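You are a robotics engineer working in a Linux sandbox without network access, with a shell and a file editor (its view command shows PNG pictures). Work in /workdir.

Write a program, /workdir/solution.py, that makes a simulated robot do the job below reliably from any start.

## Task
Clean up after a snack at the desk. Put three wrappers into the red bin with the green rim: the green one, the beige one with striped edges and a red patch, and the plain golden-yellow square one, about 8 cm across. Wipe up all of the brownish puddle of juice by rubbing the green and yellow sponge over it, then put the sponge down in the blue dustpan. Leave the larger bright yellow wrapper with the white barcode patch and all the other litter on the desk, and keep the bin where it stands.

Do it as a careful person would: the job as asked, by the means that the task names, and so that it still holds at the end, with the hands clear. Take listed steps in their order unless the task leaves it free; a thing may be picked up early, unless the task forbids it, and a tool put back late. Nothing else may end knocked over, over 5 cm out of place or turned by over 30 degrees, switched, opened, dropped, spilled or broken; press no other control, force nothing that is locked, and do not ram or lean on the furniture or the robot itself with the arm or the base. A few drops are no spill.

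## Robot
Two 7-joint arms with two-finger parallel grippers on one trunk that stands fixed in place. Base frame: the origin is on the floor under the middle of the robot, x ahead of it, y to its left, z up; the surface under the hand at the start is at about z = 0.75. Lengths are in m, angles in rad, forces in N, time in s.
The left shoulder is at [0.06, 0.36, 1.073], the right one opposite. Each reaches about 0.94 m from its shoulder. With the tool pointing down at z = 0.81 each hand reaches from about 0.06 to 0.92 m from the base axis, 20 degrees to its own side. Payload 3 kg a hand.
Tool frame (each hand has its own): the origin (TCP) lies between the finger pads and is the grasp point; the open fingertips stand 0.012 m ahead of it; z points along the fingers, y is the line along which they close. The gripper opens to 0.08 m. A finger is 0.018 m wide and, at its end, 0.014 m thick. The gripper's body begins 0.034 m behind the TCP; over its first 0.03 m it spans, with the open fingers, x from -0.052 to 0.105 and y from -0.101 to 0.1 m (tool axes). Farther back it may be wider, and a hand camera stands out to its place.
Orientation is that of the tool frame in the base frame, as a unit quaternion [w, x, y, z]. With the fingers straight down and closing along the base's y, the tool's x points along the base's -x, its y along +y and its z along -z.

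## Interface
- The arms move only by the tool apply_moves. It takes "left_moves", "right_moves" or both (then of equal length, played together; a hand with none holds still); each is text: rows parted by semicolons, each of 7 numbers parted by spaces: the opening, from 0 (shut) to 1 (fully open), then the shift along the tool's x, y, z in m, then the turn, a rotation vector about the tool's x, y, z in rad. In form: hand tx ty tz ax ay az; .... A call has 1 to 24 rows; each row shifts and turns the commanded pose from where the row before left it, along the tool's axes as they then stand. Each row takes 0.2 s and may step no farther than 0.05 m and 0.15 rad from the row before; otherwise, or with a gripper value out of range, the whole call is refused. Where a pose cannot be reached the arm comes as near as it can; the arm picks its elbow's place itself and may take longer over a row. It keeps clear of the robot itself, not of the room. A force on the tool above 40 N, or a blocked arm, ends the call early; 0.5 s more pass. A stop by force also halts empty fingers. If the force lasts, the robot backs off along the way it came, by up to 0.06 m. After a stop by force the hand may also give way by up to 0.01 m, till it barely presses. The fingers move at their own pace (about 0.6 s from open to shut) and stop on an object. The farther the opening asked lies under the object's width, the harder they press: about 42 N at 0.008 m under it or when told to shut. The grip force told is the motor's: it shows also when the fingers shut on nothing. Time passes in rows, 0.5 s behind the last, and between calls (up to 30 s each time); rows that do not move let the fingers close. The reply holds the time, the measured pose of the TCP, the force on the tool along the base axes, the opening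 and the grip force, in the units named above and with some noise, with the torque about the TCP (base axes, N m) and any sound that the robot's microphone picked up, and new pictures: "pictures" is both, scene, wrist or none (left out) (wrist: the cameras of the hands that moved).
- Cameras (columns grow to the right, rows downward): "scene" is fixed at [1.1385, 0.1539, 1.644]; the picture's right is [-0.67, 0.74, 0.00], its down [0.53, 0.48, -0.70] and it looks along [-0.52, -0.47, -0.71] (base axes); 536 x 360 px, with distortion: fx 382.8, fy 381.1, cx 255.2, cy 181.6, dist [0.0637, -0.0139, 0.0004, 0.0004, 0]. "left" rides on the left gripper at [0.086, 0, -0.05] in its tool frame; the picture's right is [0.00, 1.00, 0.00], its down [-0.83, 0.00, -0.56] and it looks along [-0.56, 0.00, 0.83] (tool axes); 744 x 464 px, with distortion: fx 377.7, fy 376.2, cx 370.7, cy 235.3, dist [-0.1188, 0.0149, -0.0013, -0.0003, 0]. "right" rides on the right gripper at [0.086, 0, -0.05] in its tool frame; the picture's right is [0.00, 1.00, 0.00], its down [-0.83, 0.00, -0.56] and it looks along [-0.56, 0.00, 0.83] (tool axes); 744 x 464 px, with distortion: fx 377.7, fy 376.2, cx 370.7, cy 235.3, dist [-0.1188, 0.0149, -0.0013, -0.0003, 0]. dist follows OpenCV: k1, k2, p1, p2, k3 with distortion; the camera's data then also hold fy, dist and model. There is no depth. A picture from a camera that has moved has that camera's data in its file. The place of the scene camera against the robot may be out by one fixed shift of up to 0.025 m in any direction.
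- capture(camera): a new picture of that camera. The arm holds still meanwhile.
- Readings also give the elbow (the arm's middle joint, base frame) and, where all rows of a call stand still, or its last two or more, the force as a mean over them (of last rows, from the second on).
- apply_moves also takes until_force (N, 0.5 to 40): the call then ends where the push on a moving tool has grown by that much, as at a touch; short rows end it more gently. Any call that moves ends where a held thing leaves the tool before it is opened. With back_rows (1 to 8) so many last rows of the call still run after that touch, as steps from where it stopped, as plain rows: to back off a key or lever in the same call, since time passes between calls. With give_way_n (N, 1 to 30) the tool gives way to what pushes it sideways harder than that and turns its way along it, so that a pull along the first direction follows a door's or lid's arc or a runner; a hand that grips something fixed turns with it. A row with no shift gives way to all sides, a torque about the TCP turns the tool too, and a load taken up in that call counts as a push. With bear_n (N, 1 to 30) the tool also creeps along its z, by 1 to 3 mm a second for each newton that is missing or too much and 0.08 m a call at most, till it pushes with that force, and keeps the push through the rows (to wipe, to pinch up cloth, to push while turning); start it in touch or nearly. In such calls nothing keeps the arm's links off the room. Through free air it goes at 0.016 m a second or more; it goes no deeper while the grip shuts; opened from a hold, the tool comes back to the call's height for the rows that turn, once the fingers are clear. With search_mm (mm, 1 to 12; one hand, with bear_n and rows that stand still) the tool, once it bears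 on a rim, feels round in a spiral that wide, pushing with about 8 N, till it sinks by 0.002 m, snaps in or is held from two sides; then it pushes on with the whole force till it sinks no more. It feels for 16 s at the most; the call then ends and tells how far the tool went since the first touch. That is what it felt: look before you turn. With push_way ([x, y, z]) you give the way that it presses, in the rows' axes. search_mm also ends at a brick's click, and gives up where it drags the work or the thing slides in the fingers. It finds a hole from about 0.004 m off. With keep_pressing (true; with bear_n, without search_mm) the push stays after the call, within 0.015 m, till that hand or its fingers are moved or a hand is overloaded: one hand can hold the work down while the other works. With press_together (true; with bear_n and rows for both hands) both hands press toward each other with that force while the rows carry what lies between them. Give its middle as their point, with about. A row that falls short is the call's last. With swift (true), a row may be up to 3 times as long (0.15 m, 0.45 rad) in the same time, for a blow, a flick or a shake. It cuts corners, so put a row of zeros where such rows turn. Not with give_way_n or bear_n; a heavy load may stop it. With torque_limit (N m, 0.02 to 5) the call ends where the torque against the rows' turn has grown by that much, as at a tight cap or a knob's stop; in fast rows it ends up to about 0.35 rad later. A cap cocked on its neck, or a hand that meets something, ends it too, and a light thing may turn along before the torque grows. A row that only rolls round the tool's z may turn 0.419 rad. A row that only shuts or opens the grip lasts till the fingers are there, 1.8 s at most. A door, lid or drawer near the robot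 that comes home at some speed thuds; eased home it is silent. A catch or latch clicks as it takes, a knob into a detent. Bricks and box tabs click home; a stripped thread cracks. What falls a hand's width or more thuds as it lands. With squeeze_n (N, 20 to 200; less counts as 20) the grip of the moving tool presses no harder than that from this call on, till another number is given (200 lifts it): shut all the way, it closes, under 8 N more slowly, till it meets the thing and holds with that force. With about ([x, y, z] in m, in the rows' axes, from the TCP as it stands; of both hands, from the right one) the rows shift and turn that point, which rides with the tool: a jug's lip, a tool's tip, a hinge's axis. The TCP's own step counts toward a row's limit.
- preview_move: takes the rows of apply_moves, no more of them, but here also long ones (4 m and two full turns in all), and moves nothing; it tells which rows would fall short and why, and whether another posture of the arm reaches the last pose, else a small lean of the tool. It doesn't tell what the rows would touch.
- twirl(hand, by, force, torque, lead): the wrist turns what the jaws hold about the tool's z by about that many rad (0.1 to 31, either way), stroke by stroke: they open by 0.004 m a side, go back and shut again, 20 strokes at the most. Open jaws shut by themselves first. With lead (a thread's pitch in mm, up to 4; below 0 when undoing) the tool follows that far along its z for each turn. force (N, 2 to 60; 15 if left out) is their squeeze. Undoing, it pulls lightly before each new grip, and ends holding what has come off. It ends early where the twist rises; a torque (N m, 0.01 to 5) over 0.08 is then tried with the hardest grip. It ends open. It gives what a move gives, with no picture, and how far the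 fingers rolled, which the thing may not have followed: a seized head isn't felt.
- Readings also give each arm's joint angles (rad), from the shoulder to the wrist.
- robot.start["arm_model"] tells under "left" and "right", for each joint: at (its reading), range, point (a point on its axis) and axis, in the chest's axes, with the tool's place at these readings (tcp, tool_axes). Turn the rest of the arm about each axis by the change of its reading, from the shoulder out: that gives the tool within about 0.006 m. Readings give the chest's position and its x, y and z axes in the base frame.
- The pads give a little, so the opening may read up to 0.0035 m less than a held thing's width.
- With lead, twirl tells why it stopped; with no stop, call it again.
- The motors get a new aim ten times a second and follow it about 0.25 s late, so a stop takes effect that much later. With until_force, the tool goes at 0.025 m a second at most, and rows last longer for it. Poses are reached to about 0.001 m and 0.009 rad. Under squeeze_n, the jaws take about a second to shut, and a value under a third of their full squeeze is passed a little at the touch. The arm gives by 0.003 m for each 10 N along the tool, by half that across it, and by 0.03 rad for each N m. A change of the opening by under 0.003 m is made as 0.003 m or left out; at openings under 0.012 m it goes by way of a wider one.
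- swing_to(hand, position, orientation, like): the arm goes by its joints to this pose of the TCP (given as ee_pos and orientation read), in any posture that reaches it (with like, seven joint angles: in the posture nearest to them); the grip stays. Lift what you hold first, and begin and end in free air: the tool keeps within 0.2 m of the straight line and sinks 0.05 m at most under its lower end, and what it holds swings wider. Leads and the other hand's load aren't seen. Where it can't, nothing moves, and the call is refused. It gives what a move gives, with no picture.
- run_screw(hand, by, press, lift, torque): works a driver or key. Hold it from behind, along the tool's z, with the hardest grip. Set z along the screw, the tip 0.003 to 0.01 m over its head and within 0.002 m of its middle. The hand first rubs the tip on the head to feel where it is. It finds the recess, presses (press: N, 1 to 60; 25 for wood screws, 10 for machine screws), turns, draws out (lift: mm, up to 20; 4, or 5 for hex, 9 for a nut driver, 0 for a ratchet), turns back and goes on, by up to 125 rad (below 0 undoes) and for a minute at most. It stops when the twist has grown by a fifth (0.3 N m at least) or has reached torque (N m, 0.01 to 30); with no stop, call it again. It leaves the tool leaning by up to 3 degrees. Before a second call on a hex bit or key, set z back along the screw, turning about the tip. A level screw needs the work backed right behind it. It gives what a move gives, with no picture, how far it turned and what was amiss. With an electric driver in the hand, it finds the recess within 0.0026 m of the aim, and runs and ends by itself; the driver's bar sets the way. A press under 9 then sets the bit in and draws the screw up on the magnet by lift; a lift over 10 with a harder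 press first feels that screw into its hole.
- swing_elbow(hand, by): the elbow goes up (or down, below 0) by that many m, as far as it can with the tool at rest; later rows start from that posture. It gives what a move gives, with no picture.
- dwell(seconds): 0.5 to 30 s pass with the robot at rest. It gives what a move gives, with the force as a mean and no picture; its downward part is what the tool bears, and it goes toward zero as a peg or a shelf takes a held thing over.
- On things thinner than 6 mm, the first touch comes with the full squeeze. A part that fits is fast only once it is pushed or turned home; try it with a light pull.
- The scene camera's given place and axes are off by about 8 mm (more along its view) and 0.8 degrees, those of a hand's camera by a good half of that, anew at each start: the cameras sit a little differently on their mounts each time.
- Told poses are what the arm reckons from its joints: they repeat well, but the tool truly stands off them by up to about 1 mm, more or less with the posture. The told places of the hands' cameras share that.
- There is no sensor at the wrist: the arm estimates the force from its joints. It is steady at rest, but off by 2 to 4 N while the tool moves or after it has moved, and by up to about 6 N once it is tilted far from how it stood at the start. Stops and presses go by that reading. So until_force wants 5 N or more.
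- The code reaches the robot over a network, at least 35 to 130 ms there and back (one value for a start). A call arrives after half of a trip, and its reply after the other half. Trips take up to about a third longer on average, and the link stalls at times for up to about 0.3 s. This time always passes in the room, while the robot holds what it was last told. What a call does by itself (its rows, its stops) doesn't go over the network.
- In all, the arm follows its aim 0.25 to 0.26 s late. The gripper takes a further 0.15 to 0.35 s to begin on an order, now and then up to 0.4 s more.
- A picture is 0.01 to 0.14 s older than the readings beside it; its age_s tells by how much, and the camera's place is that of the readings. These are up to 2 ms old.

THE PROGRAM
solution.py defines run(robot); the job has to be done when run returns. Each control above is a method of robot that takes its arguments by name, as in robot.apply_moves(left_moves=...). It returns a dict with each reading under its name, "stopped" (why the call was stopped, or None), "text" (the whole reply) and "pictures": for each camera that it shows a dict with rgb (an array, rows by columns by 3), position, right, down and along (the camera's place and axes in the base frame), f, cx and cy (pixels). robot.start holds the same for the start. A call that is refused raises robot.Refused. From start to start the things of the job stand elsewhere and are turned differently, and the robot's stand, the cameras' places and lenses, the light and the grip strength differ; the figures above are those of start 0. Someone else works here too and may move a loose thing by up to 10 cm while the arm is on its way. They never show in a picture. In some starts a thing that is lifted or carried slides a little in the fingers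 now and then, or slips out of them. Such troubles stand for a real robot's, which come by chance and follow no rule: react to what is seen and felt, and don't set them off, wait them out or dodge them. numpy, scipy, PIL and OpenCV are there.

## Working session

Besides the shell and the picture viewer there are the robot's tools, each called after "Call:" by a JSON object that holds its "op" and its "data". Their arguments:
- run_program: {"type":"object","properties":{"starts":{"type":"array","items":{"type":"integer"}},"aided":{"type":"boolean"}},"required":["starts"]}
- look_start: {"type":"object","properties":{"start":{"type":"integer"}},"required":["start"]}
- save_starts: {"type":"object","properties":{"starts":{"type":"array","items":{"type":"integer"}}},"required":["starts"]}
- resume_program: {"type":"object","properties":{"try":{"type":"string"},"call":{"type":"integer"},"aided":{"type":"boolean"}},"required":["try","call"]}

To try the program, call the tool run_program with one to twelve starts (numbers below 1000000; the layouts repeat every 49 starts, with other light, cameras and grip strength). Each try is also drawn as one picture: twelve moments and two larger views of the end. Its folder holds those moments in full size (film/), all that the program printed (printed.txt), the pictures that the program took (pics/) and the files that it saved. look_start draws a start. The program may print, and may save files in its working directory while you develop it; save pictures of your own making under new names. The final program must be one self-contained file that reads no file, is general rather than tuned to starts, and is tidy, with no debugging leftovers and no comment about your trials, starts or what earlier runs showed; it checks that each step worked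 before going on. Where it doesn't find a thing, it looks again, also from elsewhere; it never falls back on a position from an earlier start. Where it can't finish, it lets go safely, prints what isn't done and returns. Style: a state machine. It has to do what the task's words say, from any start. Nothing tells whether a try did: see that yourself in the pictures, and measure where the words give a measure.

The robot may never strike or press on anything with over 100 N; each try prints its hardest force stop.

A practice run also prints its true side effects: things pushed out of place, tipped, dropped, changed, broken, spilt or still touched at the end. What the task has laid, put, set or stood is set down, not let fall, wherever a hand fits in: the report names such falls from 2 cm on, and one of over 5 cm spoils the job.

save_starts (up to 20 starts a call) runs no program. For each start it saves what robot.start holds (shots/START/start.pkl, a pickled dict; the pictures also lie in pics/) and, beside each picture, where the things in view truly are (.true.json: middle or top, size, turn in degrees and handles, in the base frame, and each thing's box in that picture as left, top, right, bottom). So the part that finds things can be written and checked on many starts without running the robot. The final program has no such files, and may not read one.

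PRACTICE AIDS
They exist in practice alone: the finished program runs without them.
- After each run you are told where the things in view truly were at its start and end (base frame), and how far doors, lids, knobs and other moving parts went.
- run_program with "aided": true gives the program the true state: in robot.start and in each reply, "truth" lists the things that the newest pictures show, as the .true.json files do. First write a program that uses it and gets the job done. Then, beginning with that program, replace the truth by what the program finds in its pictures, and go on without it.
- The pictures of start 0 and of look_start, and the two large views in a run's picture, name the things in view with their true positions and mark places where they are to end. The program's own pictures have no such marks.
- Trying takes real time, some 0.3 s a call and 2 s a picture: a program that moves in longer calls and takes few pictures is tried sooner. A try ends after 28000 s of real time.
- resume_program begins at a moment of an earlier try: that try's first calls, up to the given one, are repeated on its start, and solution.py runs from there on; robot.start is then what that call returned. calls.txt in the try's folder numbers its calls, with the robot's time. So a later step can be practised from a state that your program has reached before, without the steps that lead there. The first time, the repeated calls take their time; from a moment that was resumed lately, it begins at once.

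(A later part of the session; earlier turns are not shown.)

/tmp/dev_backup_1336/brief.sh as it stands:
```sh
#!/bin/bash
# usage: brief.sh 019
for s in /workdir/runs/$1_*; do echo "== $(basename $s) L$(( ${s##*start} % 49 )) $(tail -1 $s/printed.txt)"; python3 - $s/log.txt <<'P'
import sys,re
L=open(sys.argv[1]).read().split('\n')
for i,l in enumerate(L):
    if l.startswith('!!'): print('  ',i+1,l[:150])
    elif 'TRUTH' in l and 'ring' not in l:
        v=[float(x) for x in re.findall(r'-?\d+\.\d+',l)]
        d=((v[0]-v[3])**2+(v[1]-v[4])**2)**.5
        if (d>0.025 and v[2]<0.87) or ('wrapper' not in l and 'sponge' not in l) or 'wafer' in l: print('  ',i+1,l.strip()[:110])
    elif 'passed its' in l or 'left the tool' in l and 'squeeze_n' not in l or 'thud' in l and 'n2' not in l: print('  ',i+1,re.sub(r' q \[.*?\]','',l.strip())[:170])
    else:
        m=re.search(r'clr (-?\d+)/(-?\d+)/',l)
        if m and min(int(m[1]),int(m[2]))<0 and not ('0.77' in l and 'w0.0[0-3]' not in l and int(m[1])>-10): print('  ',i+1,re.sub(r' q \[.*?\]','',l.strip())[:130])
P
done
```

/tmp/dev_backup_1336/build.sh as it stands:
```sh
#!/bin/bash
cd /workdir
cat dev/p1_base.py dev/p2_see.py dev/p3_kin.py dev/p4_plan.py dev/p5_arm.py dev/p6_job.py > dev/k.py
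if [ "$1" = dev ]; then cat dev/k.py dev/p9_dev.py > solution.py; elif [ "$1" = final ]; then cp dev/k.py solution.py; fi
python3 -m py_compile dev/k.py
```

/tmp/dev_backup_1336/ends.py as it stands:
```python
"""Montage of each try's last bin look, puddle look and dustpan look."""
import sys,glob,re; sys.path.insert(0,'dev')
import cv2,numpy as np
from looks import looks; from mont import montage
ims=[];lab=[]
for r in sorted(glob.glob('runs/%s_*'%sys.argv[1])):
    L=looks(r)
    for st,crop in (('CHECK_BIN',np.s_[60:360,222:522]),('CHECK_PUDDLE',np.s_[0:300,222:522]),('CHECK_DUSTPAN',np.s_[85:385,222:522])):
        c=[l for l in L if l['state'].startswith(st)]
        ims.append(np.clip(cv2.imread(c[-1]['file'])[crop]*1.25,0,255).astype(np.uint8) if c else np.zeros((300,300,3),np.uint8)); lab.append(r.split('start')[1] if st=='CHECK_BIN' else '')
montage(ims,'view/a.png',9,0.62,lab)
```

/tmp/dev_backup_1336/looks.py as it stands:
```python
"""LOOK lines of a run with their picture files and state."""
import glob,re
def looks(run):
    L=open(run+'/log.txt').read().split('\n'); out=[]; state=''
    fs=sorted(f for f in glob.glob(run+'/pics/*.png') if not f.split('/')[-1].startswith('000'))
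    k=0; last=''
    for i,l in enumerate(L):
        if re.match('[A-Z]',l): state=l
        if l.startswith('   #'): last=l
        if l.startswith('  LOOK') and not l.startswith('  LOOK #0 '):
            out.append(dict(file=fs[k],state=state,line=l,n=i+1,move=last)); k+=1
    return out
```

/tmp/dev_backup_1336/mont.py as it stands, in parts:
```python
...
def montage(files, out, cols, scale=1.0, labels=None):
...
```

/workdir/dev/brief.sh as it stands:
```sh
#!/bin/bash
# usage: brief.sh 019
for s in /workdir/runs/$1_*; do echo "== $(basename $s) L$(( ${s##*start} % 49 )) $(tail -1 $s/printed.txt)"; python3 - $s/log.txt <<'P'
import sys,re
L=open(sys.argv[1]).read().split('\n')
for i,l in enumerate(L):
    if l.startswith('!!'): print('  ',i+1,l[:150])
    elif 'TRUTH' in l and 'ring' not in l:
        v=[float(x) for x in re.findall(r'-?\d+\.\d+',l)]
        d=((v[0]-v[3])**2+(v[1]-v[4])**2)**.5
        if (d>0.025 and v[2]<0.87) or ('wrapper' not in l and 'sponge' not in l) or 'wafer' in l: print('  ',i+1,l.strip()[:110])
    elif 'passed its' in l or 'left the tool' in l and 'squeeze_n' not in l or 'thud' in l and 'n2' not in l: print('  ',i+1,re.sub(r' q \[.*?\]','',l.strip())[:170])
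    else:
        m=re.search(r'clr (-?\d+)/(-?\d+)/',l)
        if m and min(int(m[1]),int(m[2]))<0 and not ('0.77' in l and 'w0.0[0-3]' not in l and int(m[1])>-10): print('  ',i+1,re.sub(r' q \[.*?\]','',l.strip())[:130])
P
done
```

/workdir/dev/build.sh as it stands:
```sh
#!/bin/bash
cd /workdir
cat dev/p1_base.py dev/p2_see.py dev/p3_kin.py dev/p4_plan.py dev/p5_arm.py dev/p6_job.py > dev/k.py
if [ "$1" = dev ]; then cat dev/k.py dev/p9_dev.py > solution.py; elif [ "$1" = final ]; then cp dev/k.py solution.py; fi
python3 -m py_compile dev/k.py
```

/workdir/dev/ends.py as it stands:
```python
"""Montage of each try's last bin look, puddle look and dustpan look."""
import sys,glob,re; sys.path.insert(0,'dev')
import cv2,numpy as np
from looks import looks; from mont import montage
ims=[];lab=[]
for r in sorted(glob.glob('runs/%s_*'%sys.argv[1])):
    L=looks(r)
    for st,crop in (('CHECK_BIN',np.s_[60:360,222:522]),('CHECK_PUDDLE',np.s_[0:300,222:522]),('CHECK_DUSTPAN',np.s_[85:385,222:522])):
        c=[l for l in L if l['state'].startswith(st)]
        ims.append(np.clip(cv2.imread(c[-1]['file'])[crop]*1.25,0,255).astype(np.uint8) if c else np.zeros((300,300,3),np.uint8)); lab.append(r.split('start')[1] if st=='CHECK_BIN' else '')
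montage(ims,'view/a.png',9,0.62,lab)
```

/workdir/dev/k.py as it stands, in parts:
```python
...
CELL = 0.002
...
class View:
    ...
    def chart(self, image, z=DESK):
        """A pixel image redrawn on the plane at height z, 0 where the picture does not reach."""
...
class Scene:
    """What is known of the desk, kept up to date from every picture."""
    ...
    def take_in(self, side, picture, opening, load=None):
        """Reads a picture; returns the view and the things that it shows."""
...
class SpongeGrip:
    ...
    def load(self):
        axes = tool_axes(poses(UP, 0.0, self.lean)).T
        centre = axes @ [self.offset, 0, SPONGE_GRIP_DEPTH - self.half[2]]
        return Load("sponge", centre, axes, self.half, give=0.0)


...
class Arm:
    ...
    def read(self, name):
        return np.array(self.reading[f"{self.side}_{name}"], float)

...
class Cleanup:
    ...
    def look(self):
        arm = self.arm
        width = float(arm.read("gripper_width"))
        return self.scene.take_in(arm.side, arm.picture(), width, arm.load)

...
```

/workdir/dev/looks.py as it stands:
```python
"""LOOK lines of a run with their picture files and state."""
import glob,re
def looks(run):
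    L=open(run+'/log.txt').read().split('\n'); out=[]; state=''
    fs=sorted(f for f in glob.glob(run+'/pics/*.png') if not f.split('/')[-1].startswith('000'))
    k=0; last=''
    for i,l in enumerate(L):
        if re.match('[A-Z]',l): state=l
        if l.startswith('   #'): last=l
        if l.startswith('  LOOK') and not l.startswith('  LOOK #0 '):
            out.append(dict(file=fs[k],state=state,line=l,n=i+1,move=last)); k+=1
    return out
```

```bash
cd /workdir; dev/brief.sh 023; python3 dev/ends.py 023; python3 - <<'P'
import glob,re
for f in sorted(glob.glob('runs/023*/log.txt')):
    q=[[float(x) for x in m.split()] for m in re.findall(r' q \[(.*?)\]',open(f).read())]
    print(f[5:18],'max|q5| %.1f min q6 %.1f'%(max(abs(a[4]) for a in q),min(a[5] for a in q)), 'short' in open(f).read())
P
```

```text
== 023_start1960 L0 t=195 calls=83 cpu=27
== 023_start1964 L4 t=195 calls=85 cpu=26
== 023_start1966 L6 t=200 calls=85 cpu=25
== 023_start1979 L19 t=199 calls=89 cpu=27
== 023_start1981 L21 t=185 calls=85 cpu=28
== 023_start1983 L23 t=184 calls=86 cpu=26
   76 #44 t88.9 r n2 [0.325 -0.105 0.763 0.436 -0.030 -0.015] F [0 0 1] w0.0354 g0 clr 37/99/99 {'bear_n': 4, 'squeeze_n': 20} stopped in row 1: passed its limit at 40 N
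== 023_start1984 L24 t=193 calls=84 cpu=26
== 023_start1986 L26 t=180 calls=84 cpu=27
== 023_start1988 L28 t=191 calls=88 cpu=28
== 023_start1989 L29 t=193 calls=84 cpu=27
== 023_start1990 L30 t=191 calls=86 cpu=27
== 023_start1992 L32 t=186 calls=85 cpu=25
023_start1960 max|q5| 0.3 min q6 0.1 False
023_start1964 max|q5| 0.6 min q6 -0.4 False
023_start1966 max|q5| 0.3 min q6 0.4 False
023_start1979 max|q5| 0.6 min q6 0.1 False
023_start1981 max|q5| 0.4 min q6 0.2 False
023_start1983 max|q5| 0.4 min q6 0.1 False
023_start1984 max|q5| 0.3 min q6 0.1 False
023_start1986 max|q5| 0.4 min q6 0.1 False
023_start1988 max|q5| 0.8 min q6 0.2 False
023_start1989 max|q5| 0.7 min q6 0.3 False
023_start1990 max|q5| 0.9 min q6 0.1 False
023_start1992 max|q5| 0.3 min q6 0.1 False
```

View /workdir/view/a.png

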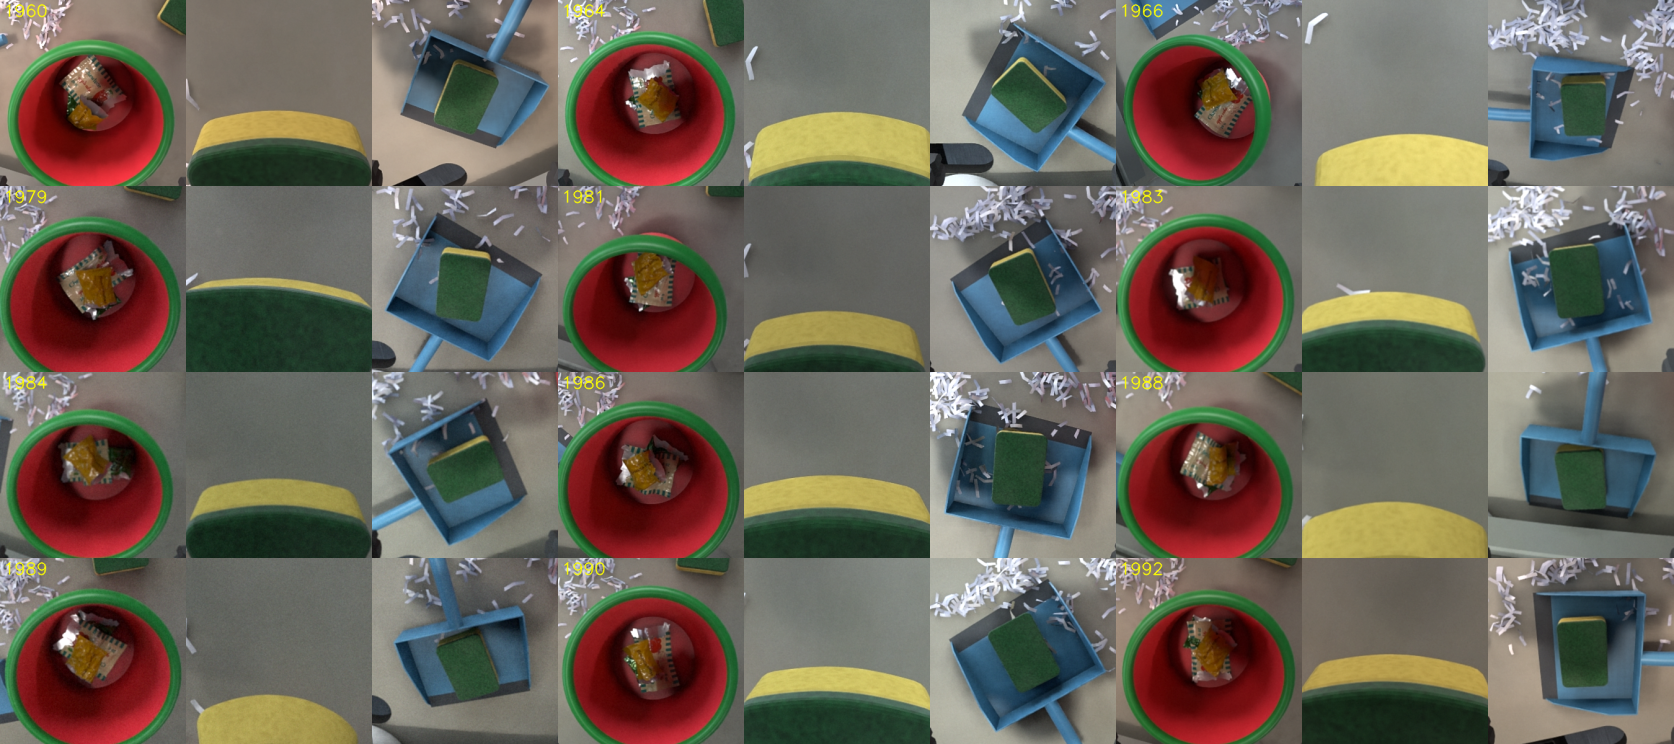

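```bash
cd /workdir; dev/build.sh final; awk 'length>100{print FILENAME": "FNR": "length}' solution.py; python3 -m pyflakes solution.py 2>&1 | head; python3 - <<'P'
import ast,re,collections
src=open('/workdir/solution.py').read(); t=ast.parse(src)
names=[]
for n in ast.walk(t):
    if isinstance(n,(ast.FunctionDef,ast.ClassDef)): names.append(n.name)
    if isinstance(n,ast.Name) and isinstance(n.ctx,ast.Store): names.append(n.id)
    if isinstance(n,ast.Attribute) and isinstance(n.ctx,ast.Store): names.append(n.attr)
    if isinstance(n,ast.alias): names.append(n.name.split('.')[-1] if not n.asname else n.asname)
for n in sorted(set(names)):
    if len(re.findall(r'\b%s\b'%n,src))<2: print('once:',n)
for f in ast.walk(t):
    if isinstance(f,ast.FunctionDef):
        loads={n.id for n in ast.walk(f) if isinstance(n,ast.Name) and isinstance(n.ctx,ast.Load)}
        st={n.id for n in ast.walk(f) if isinstance(n,ast.Name) and isinstance(n.ctx,ast.Store)}|{a.arg for a in f.args.args}
        u=st-loads-{'_','self'}
        if u: print(f.name,'unused',u)
P
wc -l solution.py; ls runs/023_start1960 runs/023_start1960/pics | head -50; head -12 runs/023_start1960/calls.txt | cut -c1-150; cat dev/mont.py
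```

```text
python3.13: No module named pyflakes
once: check_bin
once: check_dustpan
once: check_puddle
once: choose
once: discard_wrapper
once: finish
once: pinch_wrapper
once: recover
once: stow_sponge
once: survey
once: take_sponge
describe unused {'yaw'}
1713 solution.py
runs/023_start1960:
calls.txt
film
film.png
log.txt
pics
printed.txt
solution.py

runs/023_start1960/pics:
000_left.json
000_left.png
000_right.json
000_right.png
000_scene.json
000_scene.png
004_right.json
004_right.png
006_right.json
006_right.png
009_right.json
009_right.png
019_right.json
019_right.png
027_right.json
027_right.png
031_right.json
031_right.png
041_right.json
041_right.png
049_right.json
049_right.png
052_right.json
052_right.png
062_right.json
062_right.png
069_right.json
069_right.png
072_right.json
072_right.png
074_right.json
074_right.png
077_right.json
077_right.png
095_right.json
095_right.png
098_right.json
098_right.png
106_right.json
106_right.png
1 4.9 s apply_moves
2 8.2 s apply_moves
3 8.3 s capture
4 11.6 s apply_moves
5 11.8 s capture
6 16.1 s apply_moves
7 16.3 s capture
8 18.2 s apply_moves
9 21.2 s apply_moves
10 26.6 s apply_moves
11 27.7 s apply_moves
12 30.4 s apply_moves
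import sys, cv2, numpy as np
def montage(files, out, cols, scale=1.0, labels=None):
    ims=[]
    for i,f in enumerate(files):
        im=cv2.imread(f) if isinstance(f,str) else f.copy()
        if scale!=1: im=cv2.resize(im,None,fx=scale,fy=scale,interpolation=cv2.INTER_AREA if scale<1 else cv2.INTER_CUBIC)
        if labels: cv2.putText(im,str(labels[i]),(3,16),cv2.FONT_HERSHEY_SIMPLEX,0.55,(0,255,255),1,cv2.LINE_AA)
        ims.append(im)
    h=max(i.shape[0] for i in ims); w=max(i.shape[1] for i in ims)
    rows=(len(ims)+cols-1)//cols
    M=np.zeros((rows*h,cols*w,3),np.uint8)
    for k,im in enumerate(ims):
        r,c=divmod(k,cols); M[r*h:r*h+im.shape[0],c*w:c*w+im.shape[1]]=im
    cv2.imwrite(out,M)
```

Call:
{"op": "run_program", "data": {"starts": [1993,1994,1995,1997,1998,1999,2000,2001,2003,2004,2005,2006]}}

```text
start 1993: the program ran to its end; ended at 184 s after 83 calls; force stops 0; side effects: none; picture: runs/024_start1993/film.png
truly, at the start (base frame, m): toffee wrapper middle [0.397, -0.088, 0.757], turned 109.0 degrees; red bin middle [0.755, -0.314, 0.849], turned -17.0 degrees; pea snack wrapper middle [0.584, 0.027, 0.755], turned -73.0 degrees; cake wrapper middle [0.813, -0.088, 0.754], turned 160.0 degrees; sponge middle [0.609, -0.116, 0.766]; desk dustpan middle [0.779, -0.623, 0.778], turned 32.0 degrees
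truly, at the end (base frame, m): toffee wrapper middle [0.76, -0.325, 0.775]; red bin middle [0.755, -0.314, 0.849], turned -17.0 degrees; pea snack wrapper middle [0.764, -0.317, 0.757]; cake wrapper middle [0.764, -0.314, 0.763]; sponge middle [0.735, -0.65, 0.769], turned -19.0 degrees; desk dustpan middle [0.779, -0.623, 0.778], turned 32.0 degrees

start 1994: the program ran to its end; ended at 190 s after 85 calls; force stops 1, the hardest at 42 N; side effects: none; picture: runs/024_start1994/film.png
truly, at the start (base frame, m): toffee wrapper middle [0.282, -0.093, 0.757], turned -54.0 degrees; red bin middle [0.698, -0.262, 0.849], turned -119.0 degrees; pea snack wrapper middle [0.434, -0.02, 0.755], turned 19.0 degrees; cake wrapper middle [0.674, -0.005, 0.754], turned 33.0 degrees; sponge middle [0.414, -0.121, 0.766]; desk dustpan middle [0.708, -0.567, 0.778], turned -178.0 degrees; green bin ring middle [0.698, -0.262, 0.938], turned -119.0 degrees
truly, at the end (base frame, m): toffee wrapper middle [0.708, -0.271, 0.776]; red bin middle [0.698, -0.262, 0.849], turned -119.0 degrees; pea snack wrapper middle [0.671, -0.284, 0.762]; cake wrapper middle [0.704, -0.256, 0.762]; sponge middle [0.757, -0.563, 0.769], turned 172.0 degrees; desk dustpan middle [0.708, -0.567, 0.778], turned -178.0 degrees; green bin ring middle [0.698, -0.262, 0.938], turned -119.0 degrees

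start 1995: the program ran to its end; ended at 181 s after 83 calls; force stops 0; side effects: none; picture: runs/024_start1995/film.png
truly, at the start (base frame, m): toffee wrapper middle [0.468, -0.034, 0.757], turned -129.0 degrees; red bin middle [0.73, -0.25, 0.849], turned -90.0 degrees; pea snack wrapper middle [0.569, -0.032, 0.755], turned -90.0 degrees; cake wrapper middle [0.765, -0.004, 0.754], turned -55.0 degrees; sponge middle [0.516, -0.168, 0.766]; desk dustpan middle [0.766, -0.573, 0.778], turned 31.0 degrees; green bin ring middle [0.73, -0.25, 0.938], turned -90.0 degrees
truly, at the end (base frame, m): toffee wrapper middle [0.73, -0.289, 0.773]; red bin middle [0.73, -0.25, 0.849], turned -90.0 degrees; pea snack wrapper middle [0.747, -0.258, 0.757]; cake wrapper middle [0.721, -0.242, 0.765]; sponge middle [0.717, -0.598, 0.769], turned -154.0 degrees; desk dustpan middle [0.766, -0.573, 0.778], turned 31.0 degrees

start 1997: the program ran to its end; ended at 293 s after 125 calls; force stops 0; side effects: none; picture: runs/024_start1997/film.png
truly, at the start (base frame, m): toffee wrapper middle [0.367, -0.072, 0.757], turned -91.0 degrees; red bin middle [0.78, -0.342, 0.849], turned -89.0 degrees; pea snack wrapper middle [0.646, -0.022, 0.755], turned 149.0 degrees; cake wrapper middle [0.807, -0.028, 0.754], turned 48.0 degrees; sponge middle [0.608, -0.15, 0.766]; desk dustpan middle [0.809, -0.591, 0.778], turned 90.0 degrees
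truly, at the end (base frame, m): toffee wrapper middle [0.779, -0.331, 0.771]; red bin middle [0.78, -0.342, 0.849], turned -89.0 degrees; pea snack wrapper middle [0.804, -0.367, 0.758]; cake wrapper middle [0.777, -0.337, 0.762]; sponge middle [0.799, -0.645, 0.769], turned 149.0 degrees; desk dustpan middle [0.809, -0.591, 0.778], turned 90.0 degrees
PINCH_WRAPPER: the green wrapper is nowhere to be seen

start 1998: the program ran to its end; ended at 183 s after 85 calls; force stops 0; side effects: none; picture: runs/024_start1998/film.png
truly, at the start (base frame, m): toffee wrapper middle [0.27, -0.029, 0.757], turned -6.0 degrees; red bin middle [0.656, -0.269, 0.849], turned -175.0 degrees; pea snack wrapper middle [0.507, -0.005, 0.755], turned 70.0 degrees; cake wrapper middle [0.664, 0.005, 0.754], turned -137.0 degrees; sponge middle [0.45, -0.133, 0.766]; desk dustpan middle [0.703, -0.56, 0.778], turned 176.0 degrees; green bin ring middle [0.656, -0.269, 0.938], turned -175.0 degrees
truly, at the end (base frame, m): red bin middle [0.656, -0.269, 0.849], turned -175.0 degrees; pea snack wrapper middle [0.64, -0.267, 0.759]; cake wrapper middle [0.657, -0.271, 0.762]; sponge middle [0.751, -0.563, 0.769], turned -10.0 degrees; desk dustpan middle [0.703, -0.56, 0.778], turned 177.0 degrees; green bin ring middle [0.656, -0.269, 0.938], turned -175.0 degrees

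start 1999: the program ran to its end; ended at 189 s after 84 calls; force stops 0; side effects: none; picture: runs/024_start1999/film.png
truly, at the start (base frame, m): toffee wrapper middle [0.381, 0.028, 0.757], turned 108.0 degrees; red bin middle [0.73, -0.25, 0.849], turned -90.0 degrees; pea snack wrapper middle [0.484, -0.062, 0.755], turned -95.0 degrees; cake wrapper middle [0.656, -0.053, 0.754], turned 165.0 degrees; sponge middle [0.527, -0.225, 0.766]; desk dustpan middle [0.796, -0.525, 0.778], turned 155.0 degrees; green bin ring middle [0.73, -0.25, 0.938], turned -90.0 degrees
truly, at the end (base frame, m): toffee wrapper middle [0.727, -0.244, 0.767]; red bin middle [0.73, -0.25, 0.849], turned -90.0 degrees; pea snack wrapper middle [0.731, -0.29, 0.763]; cake wrapper middle [0.726, -0.243, 0.761]; sponge middle [0.841, -0.545, 0.769], turned -25.0 degrees; desk dustpan middle [0.796, -0.525, 0.778], turned 155.0 degrees

start 2000: the program ran to its end; ended at 194 s after 87 calls; force stops 0; side effects: none; picture: runs/024_start2000/film.png
truly, at the start (base frame, m): toffee wrapper middle [0.46, 0.013, 0.757], turned -97.0 degrees; red bin middle [0.73, -0.25, 0.849], turned -90.0 degrees; pea snack wrapper middle [0.588, -0.075, 0.755], turned 171.0 degrees; cake wrapper middle [0.731, -0.002, 0.754], turned -142.0 degrees; sponge middle [0.528, -0.22, 0.766]; desk dustpan middle [0.87, -0.527, 0.778], turned -144.0 degrees; green bin ring middle [0.73, -0.25, 0.938], turned -90.0 degrees; wafer wrapper middle [0.47, -0.393, 0.756], turned -39.0 degrees
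truly, at the end (base frame, m): toffee wrapper middle [0.728, -0.218, 0.772]; red bin middle [0.73, -0.25, 0.849], turned -90.0 degrees; pea snack wrapper middle [0.754, -0.262, 0.759]; cake wrapper middle [0.726, -0.255, 0.763]; sponge middle [0.892, -0.479, 0.769], turned 22.0 degrees; desk dustpan middle [0.87, -0.527, 0.778], turned -144.0 degrees

start 2001: the program ran to its end; ended at 188 s after 83 calls; force stops 0; side effects: none; picture: runs/024_start2001/film.png
truly, at the start (base frame, m): toffee wrapper middle [0.379, -0.074, 0.757], turned 133.0 degrees; red bin middle [0.78, -0.25, 0.849], turned -90.0 degrees; pea snack wrapper middle [0.527, -0.005, 0.755], turned 160.0 degrees; cake wrapper middle [0.839, -0.017, 0.754], turned -114.0 degrees; sponge middle [0.569, -0.153, 0.766]; desk dustpan middle [0.789, -0.631, 0.778], turned 173.0 degrees
truly, at the end (base frame, m): red bin middle [0.78, -0.25, 0.849], turned -90.0 degrees; pea snack wrapper middle [0.777, -0.216, 0.758]; cake wrapper middle [0.792, -0.252, 0.762]; sponge middle [0.835, -0.636, 0.769], turned 173.0 degrees; desk dustpan middle [0.789, -0.631, 0.778], turned 173.0 degrees

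start 2003: the program ran to its end; ended at 186 s after 86 calls; force stops 0; side effects: none; picture: runs/024_start2003/film.png
truly, at the start (base frame, m): toffee wrapper middle [0.245, -0.103, 0.757], turned 112.0 degrees; red bin middle [0.722, -0.253, 0.849], turned -174.0 degrees; pea snack wrapper middle [0.5, 0.004, 0.755], turned -159.0 degrees; cake wrapper middle [0.701, 0.018, 0.754], turned -20.0 degrees; sponge middle [0.5, -0.144, 0.766]; desk dustpan middle [0.765, -0.535, 0.778], turned 0.0 degrees; green bin ring middle [0.722, -0.253, 0.938], turned -174.0 degrees; pink star cap middle [0.928, -0.084, 0.994], turned -90.0 degrees; cupcake lid middle [0.927, -0.084, 0.87], turned -90.0 degrees
truly, at the end (base frame, m): toffee wrapper middle [0.712, -0.264, 0.777]; red bin middle [0.722, -0.253, 0.849], turned -174.0 degrees; pea snack wrapper middle [0.739, -0.264, 0.758]; cake wrapper middle [0.727, -0.256, 0.765]; sponge middle [0.713, -0.533, 0.769], turned -5.0 degrees; desk dustpan middle [0.765, -0.535, 0.778], turned 0.0 degrees

start 2004: the program ran to its end; ended at 188 s after 87 calls; force stops 0; side effects: none; picture: runs/024_start2004/film.png
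truly, at the start (base frame, m): toffee wrapper middle [0.406, -0.075, 0.757], turned -45.0 degrees; red bin middle [0.73, -0.25, 0.849], turned -90.0 degrees; pea snack wrapper middle [0.605, -0.013, 0.755], turned 15.0 degrees; cake wrapper middle [0.745, 0.013, 0.754], turned -13.0 degrees; sponge middle [0.533, -0.162, 0.766]; desk dustpan middle [0.762, -0.564, 0.778], turned -39.0 degrees; green bin ring middle [0.73, -0.25, 0.938], turned -90.0 degrees; wafer wrapper middle [0.47, -0.393, 0.756], turned -39.0 degrees
truly, at the end (base frame, m): red bin middle [0.73, -0.25, 0.849], turned -90.0 degrees; pea snack wrapper middle [0.735, -0.272, 0.757]; cake wrapper middle [0.731, -0.254, 0.764]; sponge middle [0.72, -0.533, 0.769], turned 156.0 degrees; desk dustpan middle [0.762, -0.564, 0.778], turned -39.0 degrees

start 2005: the program ran to its end; ended at 184 s after 84 calls; force stops 0; side effects: none; picture: runs/024_start2005/film.png
truly, at the start (base frame, m): toffee wrapper middle [0.405, -0.061, 0.757], turned 19.0 degrees; red bin middle [0.68, -0.25, 0.849], turned -90.0 degrees; pea snack wrapper middle [0.552, -0.065, 0.755], turned 37.0 degrees; cake wrapper middle [0.747, -0.003, 0.754], turned -166.0 degrees; sponge middle [0.501, -0.196, 0.766]; desk dustpan middle [0.719, -0.608, 0.778], turned 178.0 degrees; green bin ring middle [0.68, -0.25, 0.938], turned -90.0 degrees; wafer wrapper middle [0.42, -0.393, 0.756], turned -39.0 degrees
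truly, at the end (base frame, m): toffee wrapper middle [0.692, -0.233, 0.77]; red bin middle [0.68, -0.25, 0.849], turned -90.0 degrees; pea snack wrapper middle [0.654, -0.236, 0.758]; cake wrapper middle [0.683, -0.257, 0.762]; sponge middle [0.769, -0.608, 0.769], turned -4.0 degrees; desk dustpan middle [0.719, -0.608, 0.778], turned 178.0 degrees; green bin ring middle [0.68, -0.25, 0.938], turned -90.0 degrees

start 2006: the program ran to its end; ended at 187 s after 85 calls; force stops 0; side effects: none; picture: runs/024_start2006/film.png
truly, at the start (base frame, m): toffee wrapper middle [0.345, -0.091, 0.757], turned 102.0 degrees; red bin middle [0.777, -0.244, 0.849], turned 97.0 degrees; pea snack wrapper middle [0.515, -0.064, 0.755], turned -147.0 degrees; cake wrapper middle [0.69, 0.004, 0.754], turned -9.0 degrees; sponge middle [0.571, -0.218, 0.766]; desk dustpan middle [0.812, -0.578, 0.778], turned -165.0 degrees
truly, at the end (base frame, m): toffee wrapper middle [0.755, -0.234, 0.778]; red bin middle [0.777, -0.244, 0.849], turned 97.0 degrees; pea snack wrapper middle [0.794, -0.238, 0.759]; cake wrapper middle [0.779, -0.243, 0.771]; sponge middle [0.858, -0.556, 0.769]; desk dustpan middle [0.812, -0.578, 0.778], turned -165.0 degrees
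```

```bash
cd /workdir; cat > dev/ends2.py <<'E'
"""For runs without a log: the last bin look, the last low look (puddle) and the last look."""
import sys,glob,json; sys.path.insert(0,'dev')
import cv2,numpy as np
from mont import montage
ims=[];lab=[]
for r in sorted(glob.glob('runs/%s_*'%sys.argv[1]),key=lambda r:int(r.split('start')[1])):
    F=[f for f in sorted(glob.glob(r+'/pics/*.png')) if '/000_' not in f and 'scene' not in f]
    def red(f):
        im=cv2.imread(f).astype(float)[150:320,290:450]; return np.mean((im[...,2]>1.8*im[...,1])&(im[...,2]>25))
    def eye(f): return json.load(open(f[:-3]+'json'))['position']
    b=[f for f in F if red(f)>0.25 and eye(f)[2]>1.1]; p=[f for f in F if eye(f)[2]<0.99]
    for f,crop in ((b[-1],np.s_[60:360,222:522]),(p[-1],np.s_[0:300,222:522]),(F[-1],np.s_[85:385,222:522])):
        ims.append(np.clip(cv2.imread(f)[crop]*1.25,0,255).astype(np.uint8)); lab.append(r.split('start')[1] if f==b[-1] else '')
montage(ims,'view/a.png',9,0.62,lab)
E
python3 dev/ends2.py 024; python3 - <<'P'
import sys,glob; sys.path.insert(0,'dev')
from mont import montage
F=[f for f in sorted(glob.glob('runs/024_start1997/pics/*.png')) if 'scene' not in f][:16]
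montage(F,'view/b.png',4,0.55,[f.split('/')[-1] for f in F])
P
```

```text
(no output)
```

View /workdir/view/a.png

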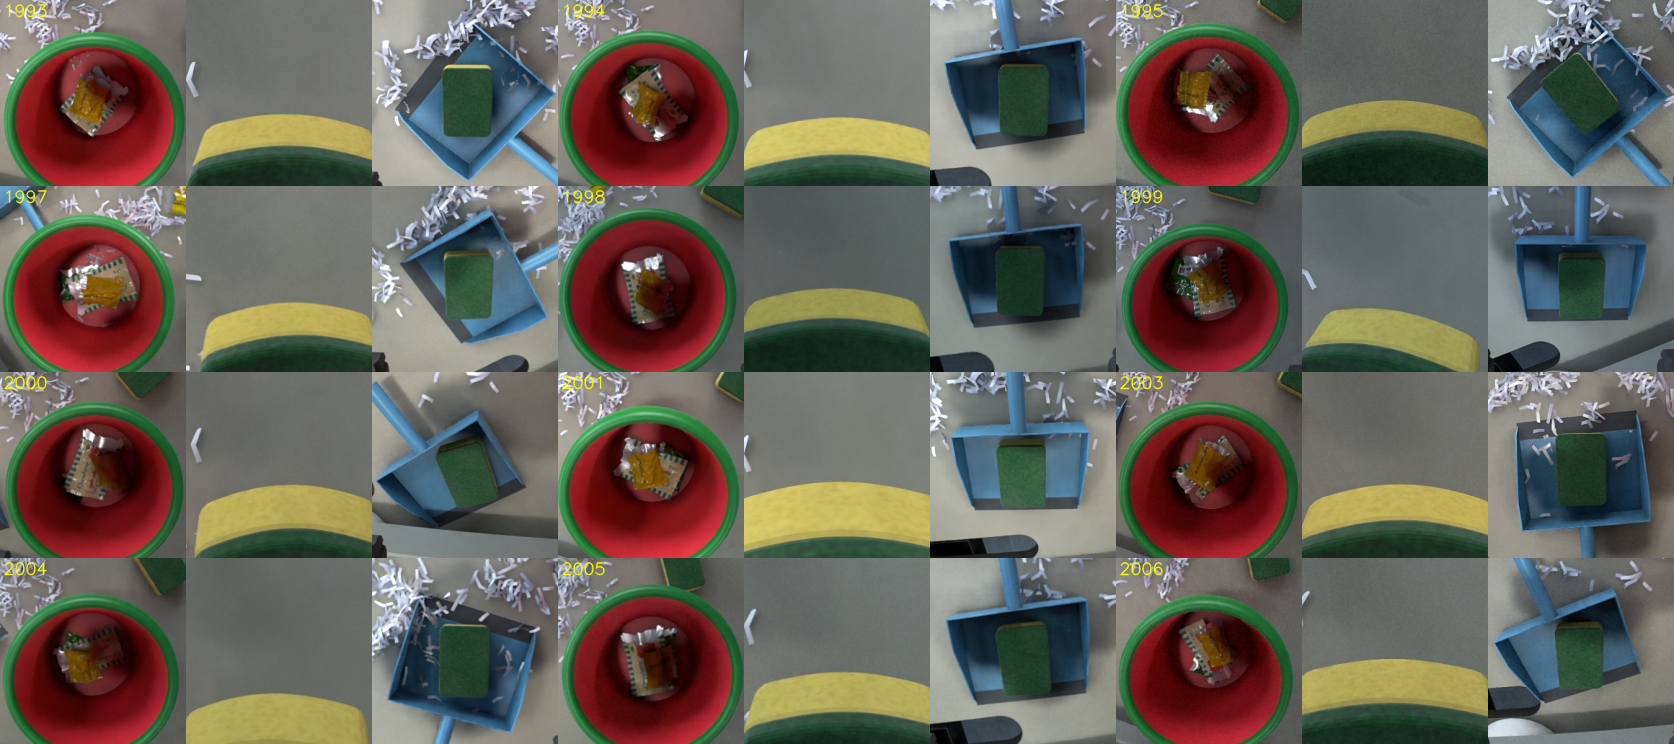

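View /workdir/view/b.png

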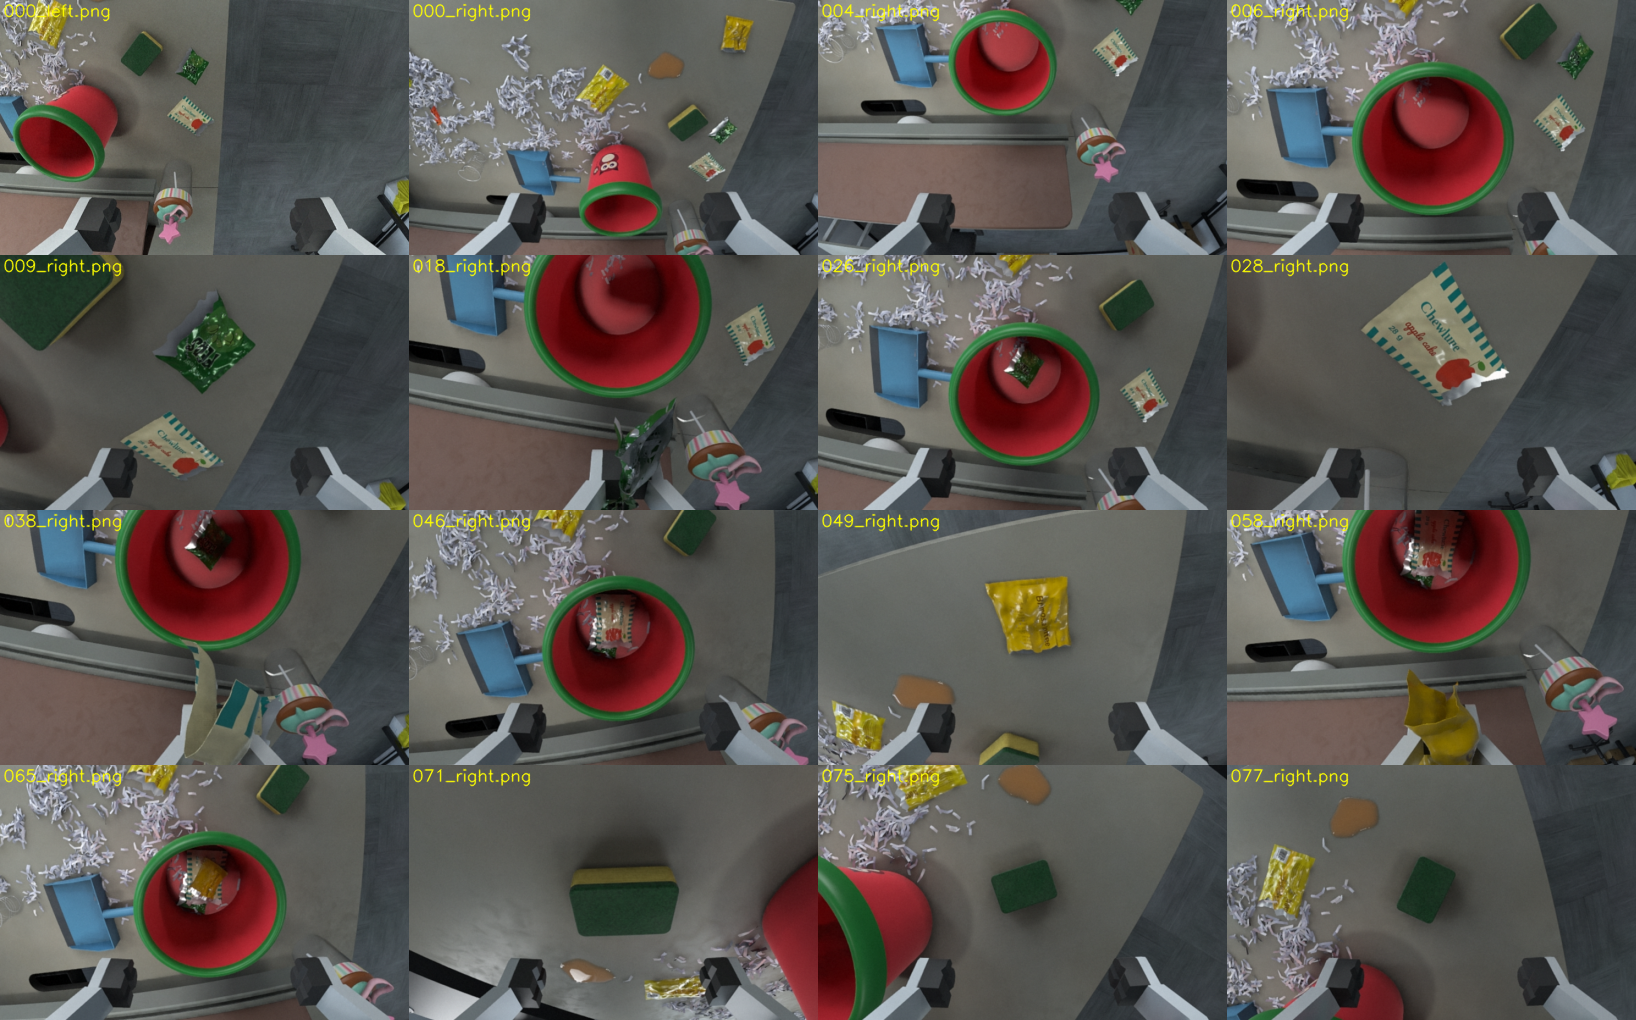

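```bash
cd /workdir; cat dev/replay.py; cat dev/looks.py; cat > /tmp/r1.py <<'E'
import sys,glob; sys.path.insert(0,'dev')
import cam; from k import *
import k
sc=Scene(); r='runs/024_start1997/pics/'
sc.take_in('left',cam.load(r+'000_left.png'),0.08)
for n in ('000','004','006','009','026','028','046','049','065','071'):
    v,seen=sc.take_in('right',cam.load(r+n+'_right.png'),0.08)
    print(n,{a:(np.round(b.centre[:2],3).tolist(),b.whole) for a,b in seen.items() if a in('sponge','green wrapper')})
    if 'green wrapper' in seen: 
        t=seen['green wrapper']; print('   even',v.chart(v.smooth)[t.mask].mean(), t.mask.sum()*CELL**2)
E
python3 /tmp/r1.py
```

```text
"""Replays the looks of runs through the current perception; prints differences from the log."""
import sys,glob,json,re; sys.path.insert(0,'dev')
from evalsee import *
from looks import looks
W=Load('x',np.array([0,0,0.028]),np.eye(3),np.array([0.05,0.04,0.022]),0.012)
def replay(r,most=99):
    sc=Scene(); text=open(r+'/log.txt').read().split('\n')
    for side in ('right','left'): sc.take_in(side,load(r+'/pics/000_%s.png'%side),0.08)
    for l in looks(r)[:most]:
        side='right' if 'right' in l['file'] else 'left'
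        w=float(re.search(r' w(-?[\d.]+)',l['move'])[1]); ld=None
        if w<0.01: ld=W
        elif w<0.06:
            g=[t for t in text[:l['n']] if 'plan_sponge_grip' in t][-1]; g=eval(re.search(r'\{.*\}',g)[0]); ld=SpongeGrip(SPONGE_HALF,g['lean'],g['offset']).load()
        v,seen=sc.take_in(side,load(l['file']),w,ld)
        yield l,sc,v,seen
if __name__=='__main__':
  for r in sorted(sum((glob.glob('runs/'+a+'*') for a in sys.argv[1:]),[])):
    o=r[5:]; rails=set()
    for l,sc,v,seen in replay(r,30):
        old={m[0]:(float(m[1]),float(m[2])) for m in re.findall(r'([a-z]+)\[(-?[\d.]+) (-?[\d.]+)\]',l['line'].split('|')[1]) if m[0]!='rail'}
        new={n.split()[0]:t.centre for n,t in seen.items()}; n=re.search(r'#\d+',l['line'])[0]
        d=['-'+k for k in old if k not in new]+['+'+k for k in new if k not in old]+['%s%.0f'%(k,1000*level_distance(old[k],new[k])) for k in new if k in old and level_distance(old[k],new[k])>0.02]
        if d: o+=' '+n+','.join(d)
        if 'rail' in sc.things: rails.add(round(sc.things['rail'].centre[0],2))
    print(o,'rail',sorted(float(x) for x in rails),flush=True)
"""LOOK lines of a run with their picture files and state."""
import glob,re
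def looks(run):
    L=open(run+'/log.txt').read().split('\n'); out=[]; state=''
    fs=sorted(f for f in glob.glob(run+'/pics/*.png') if not f.split('/')[-1].startswith('000'))
    k=0; last=''
    for i,l in enumerate(L):
        if re.match('[A-Z]',l): state=l
        if l.startswith('   #'): last=l
        if l.startswith('  LOOK') and not l.startswith('  LOOK #0 '):
            out.append(dict(file=fs[k],state=state,line=l,n=i+1,move=last)); k+=1
    return out
000 {'sponge': ([0.602, -0.154], np.True_), 'green wrapper': ([0.644, -0.026], np.True_)}
   even 0.0 0.003436
004 {}
006 {'sponge': ([0.606, -0.153], np.True_), 'green wrapper': ([0.65, -0.026], np.True_)}
   even 0.0 0.0038439999999999998
009 {'sponge': ([0.606, -0.15], np.False_), 'green wrapper': ([0.648, -0.02], np.True_)}
   even 0.04408817635270541 0.003992
026 {'sponge': ([0.605, -0.154], np.True_)}
028 {}
046 {'sponge': ([0.604, -0.151], np.False_)}
049 {'green wrapper': ([0.619, -0.143], np.True_)}
   even 0.3963254593175853 0.003048
065 {'sponge': ([0.604, -0.152], np.True_)}
071 {'sponge': ([0.609, -0.146], np.True_)}
```

```bash
cd /workdir; python3 - <<'P'
import glob,re
for f in sorted(glob.glob('runs/0[12]*/log.txt')):
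    prev=None; state=''; out=[]
    for l in open(f):
        if re.match('[A-Z]',l): state=l.split()[0]
        m=re.match(r'   #(\d+) .* w(-?[\d.]+) g(-?\d+)',l)
        if m:
            w,g=float(m[2]),int(m[3])
            if prev and 'squeeze_n' not in l and prev[0]<0.045 and w<0.07 and prev[1]>3 and (abs(w-prev[0])>0.003 or g<0.5*prev[1]): out.append('%s#%s w%.4f->%.4f g%d->%d'%(state[:7],m[1],prev[0],w,prev[1],g))
            prev=(w,g)
    if out: print(f[5:18],out[:6])
P
grep -A16 '^TAKE_SPONGE' runs/023_start1966/log.txt | sed -E 's/ q \[[^]]*\]//' | cut -c1-150 | tail -8
```

```text
019_start1479 ['WIPE#219 w0.0325->0.0318 g5->2', 'STOW_SP#256 w0.0180->0.0440 g8->0']
019_start1484 ['TAKE_SP#169 w0.0345->0.0527 g9->4']
019_start1497 ['PINCH_W#15 w0.0020->0.0016 g37->17']
019_start1512 ['TAKE_SP#180 w0.0346->0.0471 g8->4']
022_start1966 ['TAKE_SP#64 w0.0350->0.0524 g8->3']
023_start1979 ['TAKE_SP#64 w0.0268->0.0319 g13->9']
  plan_hover r cost 0.4 [0.697 0.127 0.892 1.860 -0.043 0.323] {'x': -0.026, 'y': 0.013, 'z': 0.116} 0.3s
   #58 t135.6 r n15 [0.698 0.128 0.893 1.860 -0.040 0.323] F [0 0 -1] w0.0801 g0 clr 28/99/99  
  LOOK #59 right eye [0.73 0.03 0.91] | rail1.162, sponge[0.724 0.120] part, puddle[0.604 0.074] part
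  plan_sponge_grip r cost 2.6 [0.724 0.117 0.776 1.798 -0.068 0.314] {'lean': 0.321, 'offset': 0.003, 'roll': -0.004} 0.4s
   #60 t138.1 r n3 [0.661 0.172 0.847 1.799 -0.071 0.318] F [0 -0 -1] w0.0801 g0 clr 53/99/99  
   #61 t139.7 r n5 [0.724 0.117 0.801 1.799 -0.072 0.319] F [-0 -0 -0] w0.0801 g0 clr 5/40/40  
   #62 t141.8 r n7 [0.724 0.118 0.775 1.799 -0.064 0.313] F [-1 -1 -1] w0.0801 g0 clr -6/31/30 {'until_force': 5} 
   #63 t143.4 r n2 [0.724 0.117 0.777 1.790 -0.066 0.310] F [-0 -0 2] w0.0343 g9 clr 0/30/31 {'squeeze_n': 200} 
```

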